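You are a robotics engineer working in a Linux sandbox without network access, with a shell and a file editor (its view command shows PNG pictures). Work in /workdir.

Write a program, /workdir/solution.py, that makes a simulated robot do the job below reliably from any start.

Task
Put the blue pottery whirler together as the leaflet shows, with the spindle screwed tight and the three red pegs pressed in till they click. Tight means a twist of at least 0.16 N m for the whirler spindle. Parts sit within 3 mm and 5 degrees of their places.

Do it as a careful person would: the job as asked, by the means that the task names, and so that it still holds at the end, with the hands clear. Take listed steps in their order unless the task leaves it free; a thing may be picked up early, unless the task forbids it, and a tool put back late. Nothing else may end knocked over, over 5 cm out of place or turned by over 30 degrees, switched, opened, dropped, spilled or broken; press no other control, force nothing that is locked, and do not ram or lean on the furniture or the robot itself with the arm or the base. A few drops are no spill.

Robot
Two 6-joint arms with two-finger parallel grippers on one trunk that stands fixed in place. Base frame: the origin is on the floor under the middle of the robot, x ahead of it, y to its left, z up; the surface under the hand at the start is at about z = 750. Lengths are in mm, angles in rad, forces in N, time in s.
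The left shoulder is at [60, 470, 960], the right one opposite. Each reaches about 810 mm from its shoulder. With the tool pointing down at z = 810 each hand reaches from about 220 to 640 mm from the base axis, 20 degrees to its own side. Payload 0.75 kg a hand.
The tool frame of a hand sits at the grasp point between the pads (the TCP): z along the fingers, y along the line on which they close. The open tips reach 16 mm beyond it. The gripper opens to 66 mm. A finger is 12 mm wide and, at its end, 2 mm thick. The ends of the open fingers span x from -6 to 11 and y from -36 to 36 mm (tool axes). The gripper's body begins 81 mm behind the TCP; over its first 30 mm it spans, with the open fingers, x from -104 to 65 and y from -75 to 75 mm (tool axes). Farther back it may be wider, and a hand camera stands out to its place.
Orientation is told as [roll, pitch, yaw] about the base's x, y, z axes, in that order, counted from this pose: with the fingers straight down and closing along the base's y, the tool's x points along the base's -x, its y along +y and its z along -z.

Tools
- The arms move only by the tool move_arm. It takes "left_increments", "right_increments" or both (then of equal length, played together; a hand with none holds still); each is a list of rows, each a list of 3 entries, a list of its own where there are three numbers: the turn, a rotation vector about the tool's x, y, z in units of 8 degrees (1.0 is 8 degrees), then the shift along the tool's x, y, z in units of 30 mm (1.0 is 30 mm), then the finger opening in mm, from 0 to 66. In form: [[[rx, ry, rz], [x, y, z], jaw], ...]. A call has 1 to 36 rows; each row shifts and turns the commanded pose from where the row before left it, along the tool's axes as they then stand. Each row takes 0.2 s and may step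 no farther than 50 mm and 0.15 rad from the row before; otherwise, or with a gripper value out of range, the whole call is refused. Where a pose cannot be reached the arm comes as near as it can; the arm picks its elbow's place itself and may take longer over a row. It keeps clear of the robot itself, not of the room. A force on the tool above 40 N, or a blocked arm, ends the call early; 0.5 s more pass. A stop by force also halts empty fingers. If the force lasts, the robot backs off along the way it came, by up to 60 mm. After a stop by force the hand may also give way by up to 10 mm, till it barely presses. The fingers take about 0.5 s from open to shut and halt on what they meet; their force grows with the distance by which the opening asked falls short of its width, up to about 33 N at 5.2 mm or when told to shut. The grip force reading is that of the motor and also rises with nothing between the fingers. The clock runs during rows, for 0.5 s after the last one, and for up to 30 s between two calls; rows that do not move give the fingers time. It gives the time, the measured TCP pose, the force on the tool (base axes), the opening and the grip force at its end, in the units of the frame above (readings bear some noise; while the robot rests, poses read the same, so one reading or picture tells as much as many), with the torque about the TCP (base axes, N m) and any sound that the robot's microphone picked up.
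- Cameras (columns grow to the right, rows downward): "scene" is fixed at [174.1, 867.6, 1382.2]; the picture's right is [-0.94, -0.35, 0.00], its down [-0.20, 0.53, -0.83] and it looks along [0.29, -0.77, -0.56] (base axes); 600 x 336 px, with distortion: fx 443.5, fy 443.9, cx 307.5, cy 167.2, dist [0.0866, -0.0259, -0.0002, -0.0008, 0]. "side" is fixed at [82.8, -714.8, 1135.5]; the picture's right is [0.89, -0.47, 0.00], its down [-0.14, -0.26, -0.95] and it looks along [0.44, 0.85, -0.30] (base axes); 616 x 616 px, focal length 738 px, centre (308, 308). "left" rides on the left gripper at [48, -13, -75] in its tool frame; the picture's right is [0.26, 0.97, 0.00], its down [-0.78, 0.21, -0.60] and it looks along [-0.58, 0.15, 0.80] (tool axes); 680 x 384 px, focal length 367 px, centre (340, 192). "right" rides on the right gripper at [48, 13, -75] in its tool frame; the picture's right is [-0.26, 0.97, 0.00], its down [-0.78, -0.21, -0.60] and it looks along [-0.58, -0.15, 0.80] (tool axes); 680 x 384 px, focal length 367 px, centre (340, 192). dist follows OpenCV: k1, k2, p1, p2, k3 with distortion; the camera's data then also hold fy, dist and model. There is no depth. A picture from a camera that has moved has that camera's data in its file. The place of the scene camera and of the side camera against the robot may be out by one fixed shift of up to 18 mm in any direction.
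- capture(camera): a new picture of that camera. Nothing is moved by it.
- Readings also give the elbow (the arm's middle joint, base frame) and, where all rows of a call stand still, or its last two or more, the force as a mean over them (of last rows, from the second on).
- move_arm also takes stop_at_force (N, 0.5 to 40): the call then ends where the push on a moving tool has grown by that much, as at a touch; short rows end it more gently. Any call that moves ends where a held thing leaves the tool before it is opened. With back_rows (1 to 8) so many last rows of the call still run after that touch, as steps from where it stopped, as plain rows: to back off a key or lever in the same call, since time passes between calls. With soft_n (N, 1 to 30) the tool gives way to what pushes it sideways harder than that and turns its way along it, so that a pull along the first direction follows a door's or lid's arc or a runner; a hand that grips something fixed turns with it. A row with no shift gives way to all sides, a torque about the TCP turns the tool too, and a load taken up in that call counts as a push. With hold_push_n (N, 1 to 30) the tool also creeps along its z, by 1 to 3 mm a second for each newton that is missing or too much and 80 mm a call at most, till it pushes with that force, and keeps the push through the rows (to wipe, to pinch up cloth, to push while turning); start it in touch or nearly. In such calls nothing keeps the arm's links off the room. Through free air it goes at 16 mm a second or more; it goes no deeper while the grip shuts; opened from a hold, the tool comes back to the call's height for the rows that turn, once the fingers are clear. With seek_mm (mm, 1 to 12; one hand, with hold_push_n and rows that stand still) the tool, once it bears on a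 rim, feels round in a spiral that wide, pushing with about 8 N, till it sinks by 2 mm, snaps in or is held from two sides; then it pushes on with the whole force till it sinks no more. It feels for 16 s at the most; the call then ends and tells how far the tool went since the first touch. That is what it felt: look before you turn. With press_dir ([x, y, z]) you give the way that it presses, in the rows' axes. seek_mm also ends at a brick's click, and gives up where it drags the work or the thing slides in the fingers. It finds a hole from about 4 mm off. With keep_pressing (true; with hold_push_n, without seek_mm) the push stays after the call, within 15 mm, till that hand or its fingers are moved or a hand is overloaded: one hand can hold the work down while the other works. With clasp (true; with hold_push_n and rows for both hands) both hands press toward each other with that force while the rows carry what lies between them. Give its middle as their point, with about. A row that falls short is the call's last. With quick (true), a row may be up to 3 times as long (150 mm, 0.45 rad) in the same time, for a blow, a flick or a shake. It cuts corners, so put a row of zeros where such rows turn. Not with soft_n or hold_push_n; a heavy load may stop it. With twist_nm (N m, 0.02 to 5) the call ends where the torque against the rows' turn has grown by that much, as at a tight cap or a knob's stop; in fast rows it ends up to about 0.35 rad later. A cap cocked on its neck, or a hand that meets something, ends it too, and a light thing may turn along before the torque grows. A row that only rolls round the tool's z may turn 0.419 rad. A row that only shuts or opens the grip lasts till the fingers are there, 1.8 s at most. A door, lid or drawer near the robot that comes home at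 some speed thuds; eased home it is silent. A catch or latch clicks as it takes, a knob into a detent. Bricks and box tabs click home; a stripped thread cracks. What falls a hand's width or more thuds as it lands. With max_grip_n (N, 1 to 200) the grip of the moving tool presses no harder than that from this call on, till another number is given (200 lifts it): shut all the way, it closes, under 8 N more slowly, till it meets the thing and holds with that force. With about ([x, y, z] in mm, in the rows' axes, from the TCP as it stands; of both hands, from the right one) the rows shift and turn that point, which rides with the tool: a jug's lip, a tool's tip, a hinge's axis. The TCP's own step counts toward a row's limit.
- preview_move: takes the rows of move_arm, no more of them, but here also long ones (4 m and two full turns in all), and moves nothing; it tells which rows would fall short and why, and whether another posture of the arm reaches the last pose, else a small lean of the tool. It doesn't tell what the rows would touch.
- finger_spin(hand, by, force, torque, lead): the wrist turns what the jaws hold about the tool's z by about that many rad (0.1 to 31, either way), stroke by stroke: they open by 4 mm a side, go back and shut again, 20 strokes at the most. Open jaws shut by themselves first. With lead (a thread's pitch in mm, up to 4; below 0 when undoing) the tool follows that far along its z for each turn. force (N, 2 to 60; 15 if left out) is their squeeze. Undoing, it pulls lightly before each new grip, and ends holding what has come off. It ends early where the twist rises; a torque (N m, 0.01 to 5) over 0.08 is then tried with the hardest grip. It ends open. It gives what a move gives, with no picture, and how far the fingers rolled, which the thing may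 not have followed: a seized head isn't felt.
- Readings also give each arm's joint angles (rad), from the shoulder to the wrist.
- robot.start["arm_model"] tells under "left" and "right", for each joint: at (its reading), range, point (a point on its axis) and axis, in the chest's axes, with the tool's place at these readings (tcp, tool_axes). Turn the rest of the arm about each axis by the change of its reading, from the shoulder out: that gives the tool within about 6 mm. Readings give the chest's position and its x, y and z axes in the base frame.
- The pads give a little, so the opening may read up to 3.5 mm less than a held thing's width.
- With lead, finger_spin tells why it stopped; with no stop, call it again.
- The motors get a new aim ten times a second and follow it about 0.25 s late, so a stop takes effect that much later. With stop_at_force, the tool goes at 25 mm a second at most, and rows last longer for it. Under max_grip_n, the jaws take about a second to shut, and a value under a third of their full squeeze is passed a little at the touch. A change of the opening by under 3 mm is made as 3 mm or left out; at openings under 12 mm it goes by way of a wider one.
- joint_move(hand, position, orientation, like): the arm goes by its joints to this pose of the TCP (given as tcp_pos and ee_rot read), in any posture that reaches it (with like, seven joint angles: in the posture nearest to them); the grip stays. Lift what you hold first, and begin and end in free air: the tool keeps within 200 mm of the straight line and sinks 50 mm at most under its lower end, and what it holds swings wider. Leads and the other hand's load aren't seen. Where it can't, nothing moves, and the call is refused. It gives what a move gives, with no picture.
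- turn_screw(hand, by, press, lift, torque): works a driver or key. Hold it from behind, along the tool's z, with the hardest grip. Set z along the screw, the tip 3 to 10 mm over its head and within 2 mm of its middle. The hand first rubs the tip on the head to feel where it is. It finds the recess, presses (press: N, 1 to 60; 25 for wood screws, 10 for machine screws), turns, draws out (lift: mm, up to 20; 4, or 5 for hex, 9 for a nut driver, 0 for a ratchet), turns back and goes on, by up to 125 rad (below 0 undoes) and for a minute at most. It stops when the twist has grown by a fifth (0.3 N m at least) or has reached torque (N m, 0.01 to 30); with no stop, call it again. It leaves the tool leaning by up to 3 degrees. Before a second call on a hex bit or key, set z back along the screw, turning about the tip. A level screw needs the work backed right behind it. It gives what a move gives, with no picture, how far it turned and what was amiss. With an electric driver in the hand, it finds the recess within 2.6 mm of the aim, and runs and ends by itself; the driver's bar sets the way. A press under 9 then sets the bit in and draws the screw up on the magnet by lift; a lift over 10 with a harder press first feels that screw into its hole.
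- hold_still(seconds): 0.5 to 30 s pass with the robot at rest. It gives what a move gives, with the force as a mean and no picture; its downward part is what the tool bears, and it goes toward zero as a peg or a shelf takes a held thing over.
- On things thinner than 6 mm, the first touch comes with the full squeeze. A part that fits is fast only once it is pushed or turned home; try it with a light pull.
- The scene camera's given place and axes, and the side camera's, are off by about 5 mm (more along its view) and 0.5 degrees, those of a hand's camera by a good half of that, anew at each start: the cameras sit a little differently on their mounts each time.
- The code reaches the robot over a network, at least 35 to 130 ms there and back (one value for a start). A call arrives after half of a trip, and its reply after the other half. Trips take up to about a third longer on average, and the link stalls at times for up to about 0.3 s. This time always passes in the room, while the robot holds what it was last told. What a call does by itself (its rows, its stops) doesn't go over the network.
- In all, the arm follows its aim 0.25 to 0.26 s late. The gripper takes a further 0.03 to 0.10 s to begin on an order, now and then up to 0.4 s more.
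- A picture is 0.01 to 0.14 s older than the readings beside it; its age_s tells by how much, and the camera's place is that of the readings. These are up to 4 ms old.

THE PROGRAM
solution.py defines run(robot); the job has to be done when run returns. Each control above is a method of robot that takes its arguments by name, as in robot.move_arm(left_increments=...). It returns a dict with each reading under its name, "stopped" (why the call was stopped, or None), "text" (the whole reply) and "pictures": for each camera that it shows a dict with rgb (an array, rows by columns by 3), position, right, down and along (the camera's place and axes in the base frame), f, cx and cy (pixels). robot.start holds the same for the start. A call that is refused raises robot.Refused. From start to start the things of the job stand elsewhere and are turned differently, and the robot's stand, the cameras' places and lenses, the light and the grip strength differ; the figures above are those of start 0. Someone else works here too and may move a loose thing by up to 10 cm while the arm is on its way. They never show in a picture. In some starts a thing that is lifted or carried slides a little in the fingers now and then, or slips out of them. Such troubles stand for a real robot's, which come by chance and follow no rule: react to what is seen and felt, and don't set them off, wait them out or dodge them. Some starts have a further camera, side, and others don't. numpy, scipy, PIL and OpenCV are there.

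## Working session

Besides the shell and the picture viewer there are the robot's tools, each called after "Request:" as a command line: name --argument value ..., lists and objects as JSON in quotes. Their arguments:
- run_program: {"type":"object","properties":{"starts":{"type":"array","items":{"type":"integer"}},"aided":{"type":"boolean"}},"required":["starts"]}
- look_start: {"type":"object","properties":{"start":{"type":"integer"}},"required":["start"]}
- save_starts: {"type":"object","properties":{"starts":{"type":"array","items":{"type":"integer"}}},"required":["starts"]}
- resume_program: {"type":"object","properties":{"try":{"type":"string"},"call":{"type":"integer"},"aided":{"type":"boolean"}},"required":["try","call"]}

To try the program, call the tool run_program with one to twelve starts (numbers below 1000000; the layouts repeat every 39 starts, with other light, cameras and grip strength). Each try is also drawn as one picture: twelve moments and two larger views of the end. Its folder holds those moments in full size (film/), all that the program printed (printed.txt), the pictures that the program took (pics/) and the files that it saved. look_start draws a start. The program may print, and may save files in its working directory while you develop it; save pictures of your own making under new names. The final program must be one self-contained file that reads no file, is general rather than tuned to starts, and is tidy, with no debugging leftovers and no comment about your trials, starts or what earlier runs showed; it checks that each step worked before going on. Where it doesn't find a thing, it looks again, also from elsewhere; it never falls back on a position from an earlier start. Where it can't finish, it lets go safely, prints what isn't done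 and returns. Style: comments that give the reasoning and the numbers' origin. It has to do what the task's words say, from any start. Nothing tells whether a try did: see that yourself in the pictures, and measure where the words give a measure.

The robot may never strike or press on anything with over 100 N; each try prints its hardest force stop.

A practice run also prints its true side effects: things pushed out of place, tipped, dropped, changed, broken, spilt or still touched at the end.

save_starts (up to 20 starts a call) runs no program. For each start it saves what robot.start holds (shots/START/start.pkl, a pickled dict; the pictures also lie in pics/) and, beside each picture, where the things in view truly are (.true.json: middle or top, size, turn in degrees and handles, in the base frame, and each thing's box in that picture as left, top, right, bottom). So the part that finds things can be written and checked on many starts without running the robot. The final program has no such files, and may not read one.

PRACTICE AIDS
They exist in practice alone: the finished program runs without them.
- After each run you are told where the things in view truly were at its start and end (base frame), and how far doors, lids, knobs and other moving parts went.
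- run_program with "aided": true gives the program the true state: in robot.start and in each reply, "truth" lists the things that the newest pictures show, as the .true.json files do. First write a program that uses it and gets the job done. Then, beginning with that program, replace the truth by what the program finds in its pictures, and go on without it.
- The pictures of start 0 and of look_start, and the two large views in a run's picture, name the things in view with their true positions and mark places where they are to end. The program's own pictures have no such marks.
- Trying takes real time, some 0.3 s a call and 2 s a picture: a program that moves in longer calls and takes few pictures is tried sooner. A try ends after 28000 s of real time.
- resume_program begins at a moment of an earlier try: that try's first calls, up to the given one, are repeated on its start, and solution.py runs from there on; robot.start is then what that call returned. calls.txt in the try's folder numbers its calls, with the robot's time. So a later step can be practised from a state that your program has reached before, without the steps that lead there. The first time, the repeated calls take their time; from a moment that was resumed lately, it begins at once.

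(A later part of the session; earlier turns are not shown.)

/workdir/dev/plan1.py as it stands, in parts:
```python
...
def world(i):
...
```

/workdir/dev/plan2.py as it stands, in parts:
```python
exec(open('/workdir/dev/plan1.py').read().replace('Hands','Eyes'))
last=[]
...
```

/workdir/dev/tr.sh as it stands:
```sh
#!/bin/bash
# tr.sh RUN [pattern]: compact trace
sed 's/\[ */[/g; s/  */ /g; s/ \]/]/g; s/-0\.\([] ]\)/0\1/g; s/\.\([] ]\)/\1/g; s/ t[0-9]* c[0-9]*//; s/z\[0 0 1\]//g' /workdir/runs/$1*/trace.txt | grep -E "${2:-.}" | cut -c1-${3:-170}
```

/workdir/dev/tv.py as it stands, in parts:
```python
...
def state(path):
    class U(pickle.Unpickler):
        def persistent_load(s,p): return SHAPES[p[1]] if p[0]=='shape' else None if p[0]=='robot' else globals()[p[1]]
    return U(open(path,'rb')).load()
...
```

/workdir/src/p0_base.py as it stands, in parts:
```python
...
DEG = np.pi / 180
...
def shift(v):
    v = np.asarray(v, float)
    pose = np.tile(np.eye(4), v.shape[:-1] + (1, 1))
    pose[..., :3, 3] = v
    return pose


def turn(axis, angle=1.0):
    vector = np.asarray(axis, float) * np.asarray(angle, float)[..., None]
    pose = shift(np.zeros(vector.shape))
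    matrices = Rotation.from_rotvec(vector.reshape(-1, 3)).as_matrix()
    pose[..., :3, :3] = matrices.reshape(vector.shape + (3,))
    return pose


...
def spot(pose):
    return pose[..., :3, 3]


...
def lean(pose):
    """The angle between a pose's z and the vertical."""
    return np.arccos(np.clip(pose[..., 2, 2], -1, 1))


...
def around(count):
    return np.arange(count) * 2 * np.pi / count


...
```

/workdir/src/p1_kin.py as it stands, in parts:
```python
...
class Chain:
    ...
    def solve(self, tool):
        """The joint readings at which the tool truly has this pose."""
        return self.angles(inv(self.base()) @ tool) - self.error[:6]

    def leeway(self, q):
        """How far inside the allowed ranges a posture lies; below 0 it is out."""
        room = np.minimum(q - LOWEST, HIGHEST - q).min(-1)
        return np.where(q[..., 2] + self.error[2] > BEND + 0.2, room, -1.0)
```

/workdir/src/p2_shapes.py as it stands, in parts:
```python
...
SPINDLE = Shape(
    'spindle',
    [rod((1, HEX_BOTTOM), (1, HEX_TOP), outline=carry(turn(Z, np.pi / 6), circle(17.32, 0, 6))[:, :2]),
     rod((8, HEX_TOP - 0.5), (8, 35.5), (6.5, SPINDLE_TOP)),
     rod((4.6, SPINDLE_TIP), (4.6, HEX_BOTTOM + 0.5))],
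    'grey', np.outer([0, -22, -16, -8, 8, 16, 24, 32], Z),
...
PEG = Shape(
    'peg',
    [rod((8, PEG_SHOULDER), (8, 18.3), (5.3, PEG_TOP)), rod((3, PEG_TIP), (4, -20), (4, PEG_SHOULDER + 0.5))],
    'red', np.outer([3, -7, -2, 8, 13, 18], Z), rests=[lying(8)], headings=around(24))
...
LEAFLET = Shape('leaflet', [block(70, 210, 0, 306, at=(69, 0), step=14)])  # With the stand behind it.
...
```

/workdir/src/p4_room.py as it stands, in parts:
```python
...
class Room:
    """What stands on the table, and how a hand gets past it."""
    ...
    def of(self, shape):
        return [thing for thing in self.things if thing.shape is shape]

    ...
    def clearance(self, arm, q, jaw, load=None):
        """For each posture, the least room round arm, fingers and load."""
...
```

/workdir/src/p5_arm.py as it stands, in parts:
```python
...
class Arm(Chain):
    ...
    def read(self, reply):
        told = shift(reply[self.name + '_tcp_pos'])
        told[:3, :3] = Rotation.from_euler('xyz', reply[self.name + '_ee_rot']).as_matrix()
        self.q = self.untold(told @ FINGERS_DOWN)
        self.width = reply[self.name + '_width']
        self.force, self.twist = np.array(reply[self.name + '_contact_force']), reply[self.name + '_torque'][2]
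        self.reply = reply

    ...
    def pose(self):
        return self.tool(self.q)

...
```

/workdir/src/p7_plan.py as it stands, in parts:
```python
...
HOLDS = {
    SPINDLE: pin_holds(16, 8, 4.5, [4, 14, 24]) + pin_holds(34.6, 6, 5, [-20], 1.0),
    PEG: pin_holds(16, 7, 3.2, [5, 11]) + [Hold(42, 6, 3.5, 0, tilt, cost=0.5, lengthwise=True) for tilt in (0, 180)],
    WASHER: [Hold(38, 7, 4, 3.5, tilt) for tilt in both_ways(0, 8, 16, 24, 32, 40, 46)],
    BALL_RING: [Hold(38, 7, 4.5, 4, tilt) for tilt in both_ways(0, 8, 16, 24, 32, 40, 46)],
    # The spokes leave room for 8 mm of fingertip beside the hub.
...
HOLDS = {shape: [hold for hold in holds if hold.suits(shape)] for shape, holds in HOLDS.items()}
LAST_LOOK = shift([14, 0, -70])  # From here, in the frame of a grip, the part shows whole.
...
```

Request:
run_program --starts '[0,1]'

```text
start 0: the program ran to its end; ended at 286 s after 76 calls; force stops 0; side effects: none; picture: runs/019_start0/film.png
truly, at the start (base frame, mm): bearing washer middle [360.0, -115.0, 779.0], turned 90.0 degrees; ball ring middle [435.0, -115.0, 780.0], turned 90.0 degrees; bearing washer middle [510.0, -115.0, 779.0], turned 90.0 degrees; spoked whirler head middle [488.0, 314.0, 770.0], turned -133.0 degrees; whirler spindle middle [315.0, -166.0, 763.0], turned 85.0 degrees; centring peg middle [334.0, 22.0, 758.0], turned -149.0 degrees; centring peg middle [316.0, 171.0, 758.0], turned -140.0 degrees; centring peg middle [641.0, -187.0, 758.0], turned 162.0 degrees; whirler parts board middle [450.0, -85.0, 765.0], turned -90.0 degrees; cast whirler foot middle [460.0, 115.0, 771.0], turned -90.0 degrees
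truly, at the end (base frame, mm): bearing washer middle [360.0, -115.0, 779.0], turned 90.0 degrees; ball ring middle [435.0, -115.0, 780.0], turned 90.0 degrees; bearing washer middle [510.0, -115.0, 779.0], turned 90.0 degrees; spoked whirler head middle [488.0, 314.0, 770.0], turned -133.0 degrees; whirler spindle middle [315.0, -166.0, 763.0], turned 85.0 degrees; centring peg middle [334.0, 22.0, 758.0], turned -149.0 degrees; centring peg middle [316.0, 171.0, 758.0], turned -140.0 degrees; centring peg middle [641.0, -187.0, 758.0], turned 162.0 degrees; whirler parts board middle [450.0, -85.0, 765.0], turned -90.0 degrees; cast whirler foot middle [460.0, 115.0, 771.0], turned -90.0 degrees; leaflet middle [756.0, 176.0, 883.0], turned -84.0 degrees
FAILED not all parts could be found ['File "solution.py", line 1828, in run', 'File "solution.py", line 1747, in assemble', 'File "solution.py", line 1219, in survey']

start 1: the program ran to its end; ended at 130 s after 43 calls; force stops 0; side effects: none; picture: runs/019_start1/film.png
truly, at the start (base frame, mm): bearing washer middle [449.0, -305.0, 779.0], turned 96.0 degrees; ball ring middle [524.0, -297.0, 780.0], turned 96.0 degrees; bearing washer middle [598.0, -289.0, 779.0], turned 96.0 degrees; spoked whirler head middle [570.0, 175.0, 770.0], turned -178.0 degrees; whirler spindle middle [455.0, -194.0, 772.0], turned 0.0 degrees; centring peg middle [630.0, -47.0, 758.0], turned 118.0 degrees; centring peg middle [397.0, 42.0, 758.0], turned -169.0 degrees; centring peg middle [330.0, -200.0, 758.0], turned -89.0 degrees; cast whirler foot middle [510.0, -35.0, 771.0], turned -90.0 degrees; whirler parts board middle [535.0, -266.0, 765.0], turned -84.0 degrees
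truly, at the end (base frame, mm): bearing washer middle [449.0, -305.0, 779.0], turned 96.0 degrees; ball ring middle [524.0, -297.0, 780.0], turned 96.0 degrees; bearing washer middle [598.0, -289.0, 779.0], turned 96.0 degrees; spoked whirler head middle [500.0, 180.0, 770.0], turned -178.0 degrees; whirler spindle middle [455.0, -194.0, 772.0], turned 0.0 degrees; centring peg middle [630.0, -47.0, 758.0], turned 118.0 degrees; centring peg middle [397.0, 42.0, 758.0], turned -169.0 degrees; centring peg middle [330.0, -200.0, 758.0], turned -89.0 degrees; cast whirler foot middle [510.0, -35.0, 771.0], turned -90.0 degrees; whirler parts board middle [535.0, -266.0, 765.0], turned -84.0 degrees; leaflet middle [793.0, -71.0, 883.0], turned -88.0 degrees
FAILED no way to take the peg ['File "solution.py", line 1828, in run', 'File "solution.py", line 1752, in assemble', 'File "solution.py", line 1616, in make_room', 'File "solution.py", line 1359, in plan']
```

```bash
cd /workdir; wc -l src/*; dev/tr.sh 019_start0 'search|thing|board' | head -50; dev/tr.sh 019_start1 'thing|plan|board'
```

```text
  128 src/p0_base.py
   80 src/p1_kin.py
  211 src/p2_shapes.py
  255 src/p3_vision.py
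  124 src/p4_room.py
  125 src/p5_arm.py
  301 src/p6_eyes.py
  138 src/p7_plan.py
  125 src/p8_hands.py
  279 src/p9_job.py
 1766 total
#42 search 0.59 [head [484.35 306.87 750.15] z[-0.01 0 1] m0.43 v0.73 t0.91] 3 True
#42 search 0.84 [peg [334.12 18.23 757.01] z[0.86 0.5 0.01] m0.94 v0.93 t0.99] 3 True
#42 search 0.83 [peg [317.28 168.01 757.39] z[0.78 0.62 0.02] m0.91 v1.00 t0.99] 3 True
#42 search 0.80 [peg [638.45 -194.47 757.85] z[0.95 -0.33 -0.01] m0.89 v0.94 t0.92] 3 True
#42 search 0.90 [washer [507.36 -120.91 775.8]  m0.73 v0.94 t0.94] 3 True
#42 search 0.90 [washer [357.24 -120.78 775.06]  m0.76 v0.94 t0.96] 3 True
#42 search 0.74 [spindle [319.13 -168.3 770.79] z[0.95 0.04 0.3] m0.60 v0.88 t0.97] 1 True
#42 search 0.66 [spindle [319.72 -167.75 772.24] z[0.95 0.04 0.3] m0.51 v0.87 t0.97] 1 True
#42 search 0.57 [spindle [431.02 290.85 772.36] z[0.52 -0.84 0.15] m0.35 v1.00 t0.95] 3 True
#42 board 0.73 [board [448.46 -90.78 749.42]  m0.88 v0.81 t1.00]
#49 search 0.59 [head [484.35 306.87 750.15] z[-0.01 0 1] m0.43 v0.73 t0.91] 3 True
#49 search 0.74 [spindle [319.13 -168.3 770.79] z[0.95 0.04 0.3] m0.60 v0.88 t0.97] 1 True
#49 search 0.66 [spindle [319.72 -167.75 772.24] z[0.95 0.04 0.3] m0.51 v0.87 t0.97] 1 True
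#49 search 0.57 [spindle [431.02 290.85 772.36] z[0.52 -0.84 0.15] m0.35 v1.00 t0.95] 3 True
#55 search 0.59 [head [484.35 306.87 750.15] z[-0.01 0 1] m0.43 v0.73 t0.91] 3 True
#55 search 0.70 [spindle [310.33 -170.96 760.63] z[0.99 -0.07 -0.1] m0.70 v0.85 t0.98] 2 True
#62 search 0.59 [head [484.35 306.87 750.15] z[-0.01 0 1] m0.43 v0.73 t0.91] 3 True
#69 search 0.59 [head [484.35 306.87 750.15] z[-0.01 0 1] m0.43 v0.73 t0.91] 3 True
#76 search 0.56 [head [484.5 306.3 749.7] z[0 0.01 1] m0.45 v0.64 t0.86] 3 True
#43 board 0.63 [board [543.45 -262.38 749.98]  m0.73 v0.83 t1.00]
#43 thing <foot [517.56 -31.22 750] >
#43 thing <leaflet [707.15 -74.92 754.61] z[0.5 0.02 0.86]>
#43 thing <head [577.16 182.43 748.67] z[0.01 -0.01 1]>
#43 thing <peg [638.95 -42.96 756.56] z[0.47 -0.88 -0.02]>
#43 thing <peg [336.71 -195.28 755.71] z[-0.01 1 0.06]>
#43 thing <peg [403.75 45.46 756.36] z[0.97 0.24 -0.03]>
#43 thing <washer [454.82 -301.41 776.91] >
#43 thing <washer [604.91 -287.84 775.61] >
#43 thing <spindle [461.46 -192.54 771.42] z[-0.15 -0.97 0.19]>
#43 thing <board [543.45 -262.38 749.98] >
#43 thing <ball ring [531.35 -293.64 776.01] >
#43 plan <spindle [461.46 -192.54 771.42] z[-0.15 -0.97 0.19]> 1.95 right H(w16 jaw32 h4 tilt-46 c0.0) P[0 0 0] None
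#43 plan <peg [638.95 -42.96 756.56] z[0.47 -0.88 -0.02]> inf left H(w16 jaw30 h5 tilt66 c0.0) P[0 0 0] None
```

```bash
cd /workdir; cat > /tmp/d.py <<'E'
exec(open('/workdir/dev/plan1.py').read().replace('Hands','Eyes'))
def why(arm,th,things):
    holds=HOLDS[th.shape];spins=turn(Z,around(72))
    tools=th.pose@spins@np.array([h.entry for h in holds])[:,None];jaws=np.broadcast_to(np.array([h.jaw for h in holds])[:,None],tools.shape[:2])
    idx=np.argwhere((tools[...,2,2]<-.3)&(np.abs(tools[...,2,1])<.4));T=tools[tuple(idx.T)];J=jaws[tuple(idx.T)]
    q=arm.solve(np.array([T,T@shift(-20*Z),shift(55*Z)@T,T@LAST_LOOK]));lw=arm.leeway(q)
    ok=np.flatnonzero(lw[0]>0);print(arm.name,len(T),'reach',len(ok),'all',(lw.min(0)>0).sum())
    if not len(ok): return
    R=Room(things,unknown=0);C=np.array([R.clearance(arm,q[k,ok],J[ok] if k<3 else 66) for k in range(4)]);C0=Room([t for t in things if t.shape is LEAFLET],unknown=0).clearance(arm,q[0,ok],J[ok])
    for k in np.argsort(-C.min(0))[:4]:
        h=holds[idx[ok[k],0]];print('  ',h.thickness,h.jaw,round(h.cost,1),'lean',round(180-lean(T[ok[k]])/DEG),'lw',lw[:,ok[k]],'cl',C[:,k],'leaf+table',C0[k].round(1))
e=state('runs/019_start1/state_43.pkl');th=e.room.of(PEG)[0]
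for a in e.arms: why(a,th,[t for t in e.room.things if t is not th])
for i,s,p in ((3,PEG,610),(27,SPINDLE,512)):
    e=world(i);th=[t for t in e.room.of(s) if abs(t.pose[0,3]-p)<2][0];print(i,spot(th.pose),th.pose[:3,2])
    for a in e.arms: why(a,th,[t for t in e.room.things if t is not th])
E
OMP_NUM_THREADS=1 python3 /tmp/d.py
```

```text
left 1560 reach 0 all 0
right 1560 reach 4 all 2
   42 54.0 0.5 lean 45 lw [0.03 0.08 0.14 0.07] cl [-4.7   2.15 23.96 19.82] leaf+table -3.2
   42 54.0 0.5 lean 45 lw [0.03 0.08 0.14 0.07] cl [-4.7   2.15 23.96 19.82] leaf+table -3.2
   42 54.0 0.5 lean 64 lw [ 0.02  0.01 -0.03 -0.06] cl [-58.4  -49.79  -9.63  -1.  ] leaf+table -58.4
   42 54.0 0.5 lean 64 lw [ 0.02  0.01 -0.03 -0.06] cl [-58.4  -49.79  -9.63  -1.  ] leaf+table -58.4
3 [610.  31. 758.] [-0.96 -0.28  0.  ]
left 1518 reach 26 all 25
   16 44.4 1.8 lean 37 lw [0.05 0.13 0.14 0.18] cl [ 0.96 16.76 40.69 25.26] leaf+table 1.0
   16 37.2 0.9 lean 37 lw [0.02 0.11 0.12 0.26] cl [-0.63 10.68 40.14 25.15] leaf+table -0.6
   16 44.4 1.8 lean 40 lw [0.09 0.12 0.19 0.03] cl [-0.8  11.49 34.95 24.57] leaf+table -0.8
   16 44.4 1.8 lean 41 lw [0.02 0.11 0.13 0.26] cl [-1.05  5.87 35.67 24.63] leaf+table 2.5
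right 1518 reach 0 all 0
27 [512. -86. 763.] [ 0.37  0.92 -0.14]
left 2504 reach 13 all 9
   34.6 61.0 2.8 lean 49 lw [ 0.02  0.03  0.13 -0.04] cl [-8.01 -7.64 34.36 14.9 ] leaf+table 4.4
   34.6 61.0 2.8 lean 48 lw [ 0.02  0.01  0.13 -0.11] cl [-9.47 -5.82 35.82 -1.  ] leaf+table -1.4
   34.6 61.0 2.8 lean 44 lw [0.   0.1  0.11 0.07] cl [-10.52   3.95  29.83  33.93] leaf+table 0.4
   16 39.2 0.9 lean 50 lw [0.03 0.12 0.15 0.13] cl [-10.79  -1.06  26.77   6.14] leaf+table 0.1
right 2504 reach 731 all 681
   34.6 46.6 1.0 lean 6 lw [0.23 0.27 0.31 0.31] cl [12.28 32.17 43.38 49.42] leaf+table 12.3
   34.6 46.6 1.0 lean 6 lw [0.22 0.26 0.3  0.39] cl [12.28 32.17 43.38 58.43] leaf+table 12.3
   34.6 46.6 2.0 lean 7 lw [0.24 0.28 0.32 0.41] cl [12.2  32.05 41.88 58.09] leaf+table 12.2
   34.6 46.6 2.0 lean 7 lw [0.25 0.29 0.34 0.34] cl [12.2  32.05 41.88 49.63] leaf+table 12.2
```

```bash
cd /workdir && wc -l src/* && cat build.sh && cat src/p0_base.py src/p1_kin.py
```

```text
  128 src/p0_base.py
   80 src/p1_kin.py
  211 src/p2_shapes.py
  255 src/p3_vision.py
  124 src/p4_room.py
  125 src/p5_arm.py
  301 src/p6_eyes.py
  138 src/p7_plan.py
  125 src/p8_hands.py
  279 src/p9_job.py
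 1766 total
#!/bin/bash
# build.sh experiment.py -> solution.py with tracing ; build.sh -> final
cd /workdir
if [ -n "$1" ]; then cat src/p?_*.py dev/trace.py $1 > solution.py; else cat src/p?_*.py | grep -v '^ *TRACE(' > solution.py; fi
python3 -m py_compile solution.py
"""Put the pottery whirler together as its leaflet shows.

Order of the leaflet: foot, spindle (screwed in), washer, ball ring, washer,
head, three pegs (pressed in).

The arms are soft and their readings are degrees off, so the program first
calibrates each arm and its camera by looking at the foot from several sides.
Parts are found by fitting the edges of their models to the hand cameras'
pictures: on the table before each grip, in the fingers before each fitting,
and on the whirler afterwards. Lengths are in mm, angles in rad, forces in N.
A pose is a 4 x 4 matrix in the base frame; most helpers take stacks of them.
"""
import copy
import itertools

import cv2
import numpy as np
from numpy.linalg import inv, norm
from scipy.spatial.transform import Rotation

X, Y, Z = np.eye(3)
DEG = np.pi / 180
TABLE = 750.0  # The task's table height; calibration makes it exact by definition.


class Trouble(Exception):
    """A step did not work out; the caller looks again and retries, or gives up."""


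class Missing(Trouble):
    """A part is not where it was."""

    def __init__(self, thing):
        super().__init__(f'the {thing.shape.name} is not where it was')
        self.thing = thing


# ------------------------------------------------------------------ geometry

def unit(v):
    return v / np.maximum(norm(v, axis=-1, keepdims=True), 1e-12)


def shift(v):
    v = np.asarray(v, float)
    pose = np.tile(np.eye(4), v.shape[:-1] + (1, 1))
    pose[..., :3, 3] = v
    return pose


def turn(axis, angle=1.0):
    vector = np.asarray(axis, float) * np.asarray(angle, float)[..., None]
    pose = shift(np.zeros(vector.shape))
    matrices = Rotation.from_rotvec(vector.reshape(-1, 3)).as_matrix()
    pose[..., :3, :3] = matrices.reshape(vector.shape + (3,))
    return pose


def frame(axes, origin):
    """The pose whose axes are nearest to the given (rounded) columns."""
    u, _, vt = np.linalg.svd(axes)
    pose = shift(origin)
    pose[:3, :3] = u @ vt
    return pose


def spot(pose):
    return pose[..., :3, 3]


def carry(pose, points):
    return points @ np.swapaxes(pose[..., :3, :3], -1, -2) + pose[..., None, :3, 3]


def nudge(pose, step):
    """Shift a pose by step[:3] and turn it about its origin by step[3:] (base axes)."""
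    moved = turn(step[..., 3:]) @ pose
    moved[..., :3, 3] = spot(pose) + step[..., :3]
    return moved


def between(start, end):
    """The step with which nudge takes start to end."""
    matrices = end[..., :3, :3] @ np.swapaxes(start[..., :3, :3], -1, -2)
    vector = Rotation.from_matrix(matrices.reshape(-1, 3, 3)).as_rotvec()
    return np.concatenate([spot(end) - spot(start), vector.reshape(matrices.shape[:-1])], -1)


def aligned(place, pose):
    """place, turned about its own z to be as like pose as it can be."""
    m = inv(place) @ pose
    return place @ turn(Z, np.arctan2(m[1, 0] - m[0, 1], m[0, 0] + m[1, 1]))


def lean(pose):
    """The angle between a pose's z and the vertical."""
    return np.arccos(np.clip(pose[..., 2, 2], -1, 1))


def apart(a, b):
    """The level distance between points."""
    return norm((a - b)[..., :2], axis=-1)


def grid(*axes):
    return np.stack(np.meshgrid(*axes, indexing='ij'), -1).reshape(-1, len(axes)).astype(float)


def spread(reach, step):
    """Evenly spaced values from -reach to reach, 0 among them."""
    count = int(reach / step + 1e-6)
    return np.arange(-count, count + 1) * step


def around(count):
    return np.arange(count) * 2 * np.pi / count


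def scattered(total, count):
    """Up to count indices, spread by the golden ratio so that no pattern is missed."""
    return np.unique(np.int32(np.arange(count) * 0.618034 % 1 * total))


def circle(radius, height, count):
    angles = around(count)
    return np.c_[radius * np.cos(angles), radius * np.sin(angles), np.full(count, float(height))]


# ---------------------------------------------------------------- kinematics

# Link lengths, the upper arm's built-in bend and the ranges are those of
# robot.start["arm_model"]. The elbow is kept from stretching and the wrist from
# straightening, because near those singular postures the arm does not follow well.
UPPER_ARM, BEND, FOREARM, HAND = 305.85, 0.196, 300.0, 199.7
LOWEST = np.array([-1.7, -1.6, 0.55, -2.7, 0.28, -2.95])
HIGHEST = np.array([1.7, 1.17, 2.7, 2.7, 2.05, 2.95])
FINGERS_DOWN = turn(Y, np.pi)

# How far an arm may be from its model: joint zeros (the task speaks of 2 to 6
# degrees in all), the camera on its mount (half of 5 mm and 0.5 degrees, with a
# reserve), and the shoulder against the table.
ERROR_SIZES = np.r_[np.array([1.5, 1.5, 1.5, 3, 2, 2.5]) * DEG, [3.0] * 3, [0.3 * DEG] * 3, 1.0, 1.0, 3.0, [0.2 * DEG] * 2, 1e-5]


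class Chain:
    """One arm's geometry: as the robot reckons it, and as calibration finds it."""

    def __init__(self, name):
        self.side = s = {'left': -1.0, 'right': 1.0}[name]
        self.shoulder = shift([60, -470 * s, 960])
        # The camera's place on the gripper, as given in the task.
        axes = [[-0.256 * s, 0.9667, 0], [-0.7756, -0.2054 * s, -0.597], [-0.577, -0.1528 * s, 0.8023]]
        self.mount = frame(np.transpose(axes), [48.2, 12.8 * s, -74.7])
        self.error = np.zeros(len(ERROR_SIZES))

    def links(self, q):
        """Elbow, wrist and tool, from the shoulder."""
        upper = turn(Z, self.side * q[..., 0]) @ turn(Y, q[..., 1] + BEND)
        elbow = upper @ shift(Z * UPPER_ARM) @ turn(Y, q[..., 2] - BEND)
        wrist = elbow @ shift(Z * FOREARM) @ turn(Z, self.side * q[..., 3])
        tool = wrist @ turn(Y, q[..., 4]) @ turn(Z, self.side * q[..., 5]) @ shift(Z * HAND)
        return elbow, wrist, tool

    def angles(self, tool):
        """The inverse of links (elbow up, wrist bent forward), and whether it reaches."""
        wrist = spot(tool) - HAND * tool[..., :3, 2]
        cosine = ((wrist ** 2).sum(-1) - UPPER_ARM ** 2 - FOREARM ** 2) / (2 * UPPER_ARM * FOREARM)
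        fold = np.arccos(np.clip(cosine, -1, 1))
        waist = np.arctan2(wrist[..., 1], wrist[..., 0])
        pitch = (np.arctan2(norm(wrist[..., :2], axis=-1), wrist[..., 2])
                 - np.arctan2(FOREARM * np.sin(fold), UPPER_ARM + FOREARM * np.cos(fold)))
        rest = turn(Y, -pitch - fold) @ turn(Z, -waist) @ tool
        return np.stack([self.side * waist, pitch - BEND, fold + BEND,
                         self.side * np.arctan2(rest[..., 1, 2], rest[..., 0, 2]), lean(rest),
                         self.side * np.arctan2(rest[..., 2, 1], -rest[..., 2, 0])], -1)

    def told(self, q):
        """The tool pose that the robot would report at these joint readings."""
        return self.shoulder @ self.links(q)[2]

    def untold(self, pose):
        return self.angles(inv(self.shoulder) @ pose)

    def base(self, error=None):
        return nudge(self.shoulder, (self.error if error is None else error)[12:])

    def tool(self, q, error=None):
        """Where the tool truly is at these joint readings."""
        error = self.error if error is None else error
        return self.base(error) @ self.links(q + error[:6])[2]

    def lens(self, error=None):
        """The camera in the tool's frame."""
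        return nudge(self.mount, (self.error if error is None else error)[6:12])

    def camera(self, q, error=None):
        return self.tool(q, error) @ self.lens(error)

    def solve(self, tool):
        """The joint readings at which the tool truly has this pose."""
        return self.angles(inv(self.base()) @ tool) - self.error[:6]

    def leeway(self, q):
        """How far inside the allowed ranges a posture lies; below 0 it is out."""
        room = np.minimum(q - LOWEST, HIGHEST - q).min(-1)
        return np.where(q[..., 2] + self.error[2] > BEND + 0.2, room, -1.0)
```

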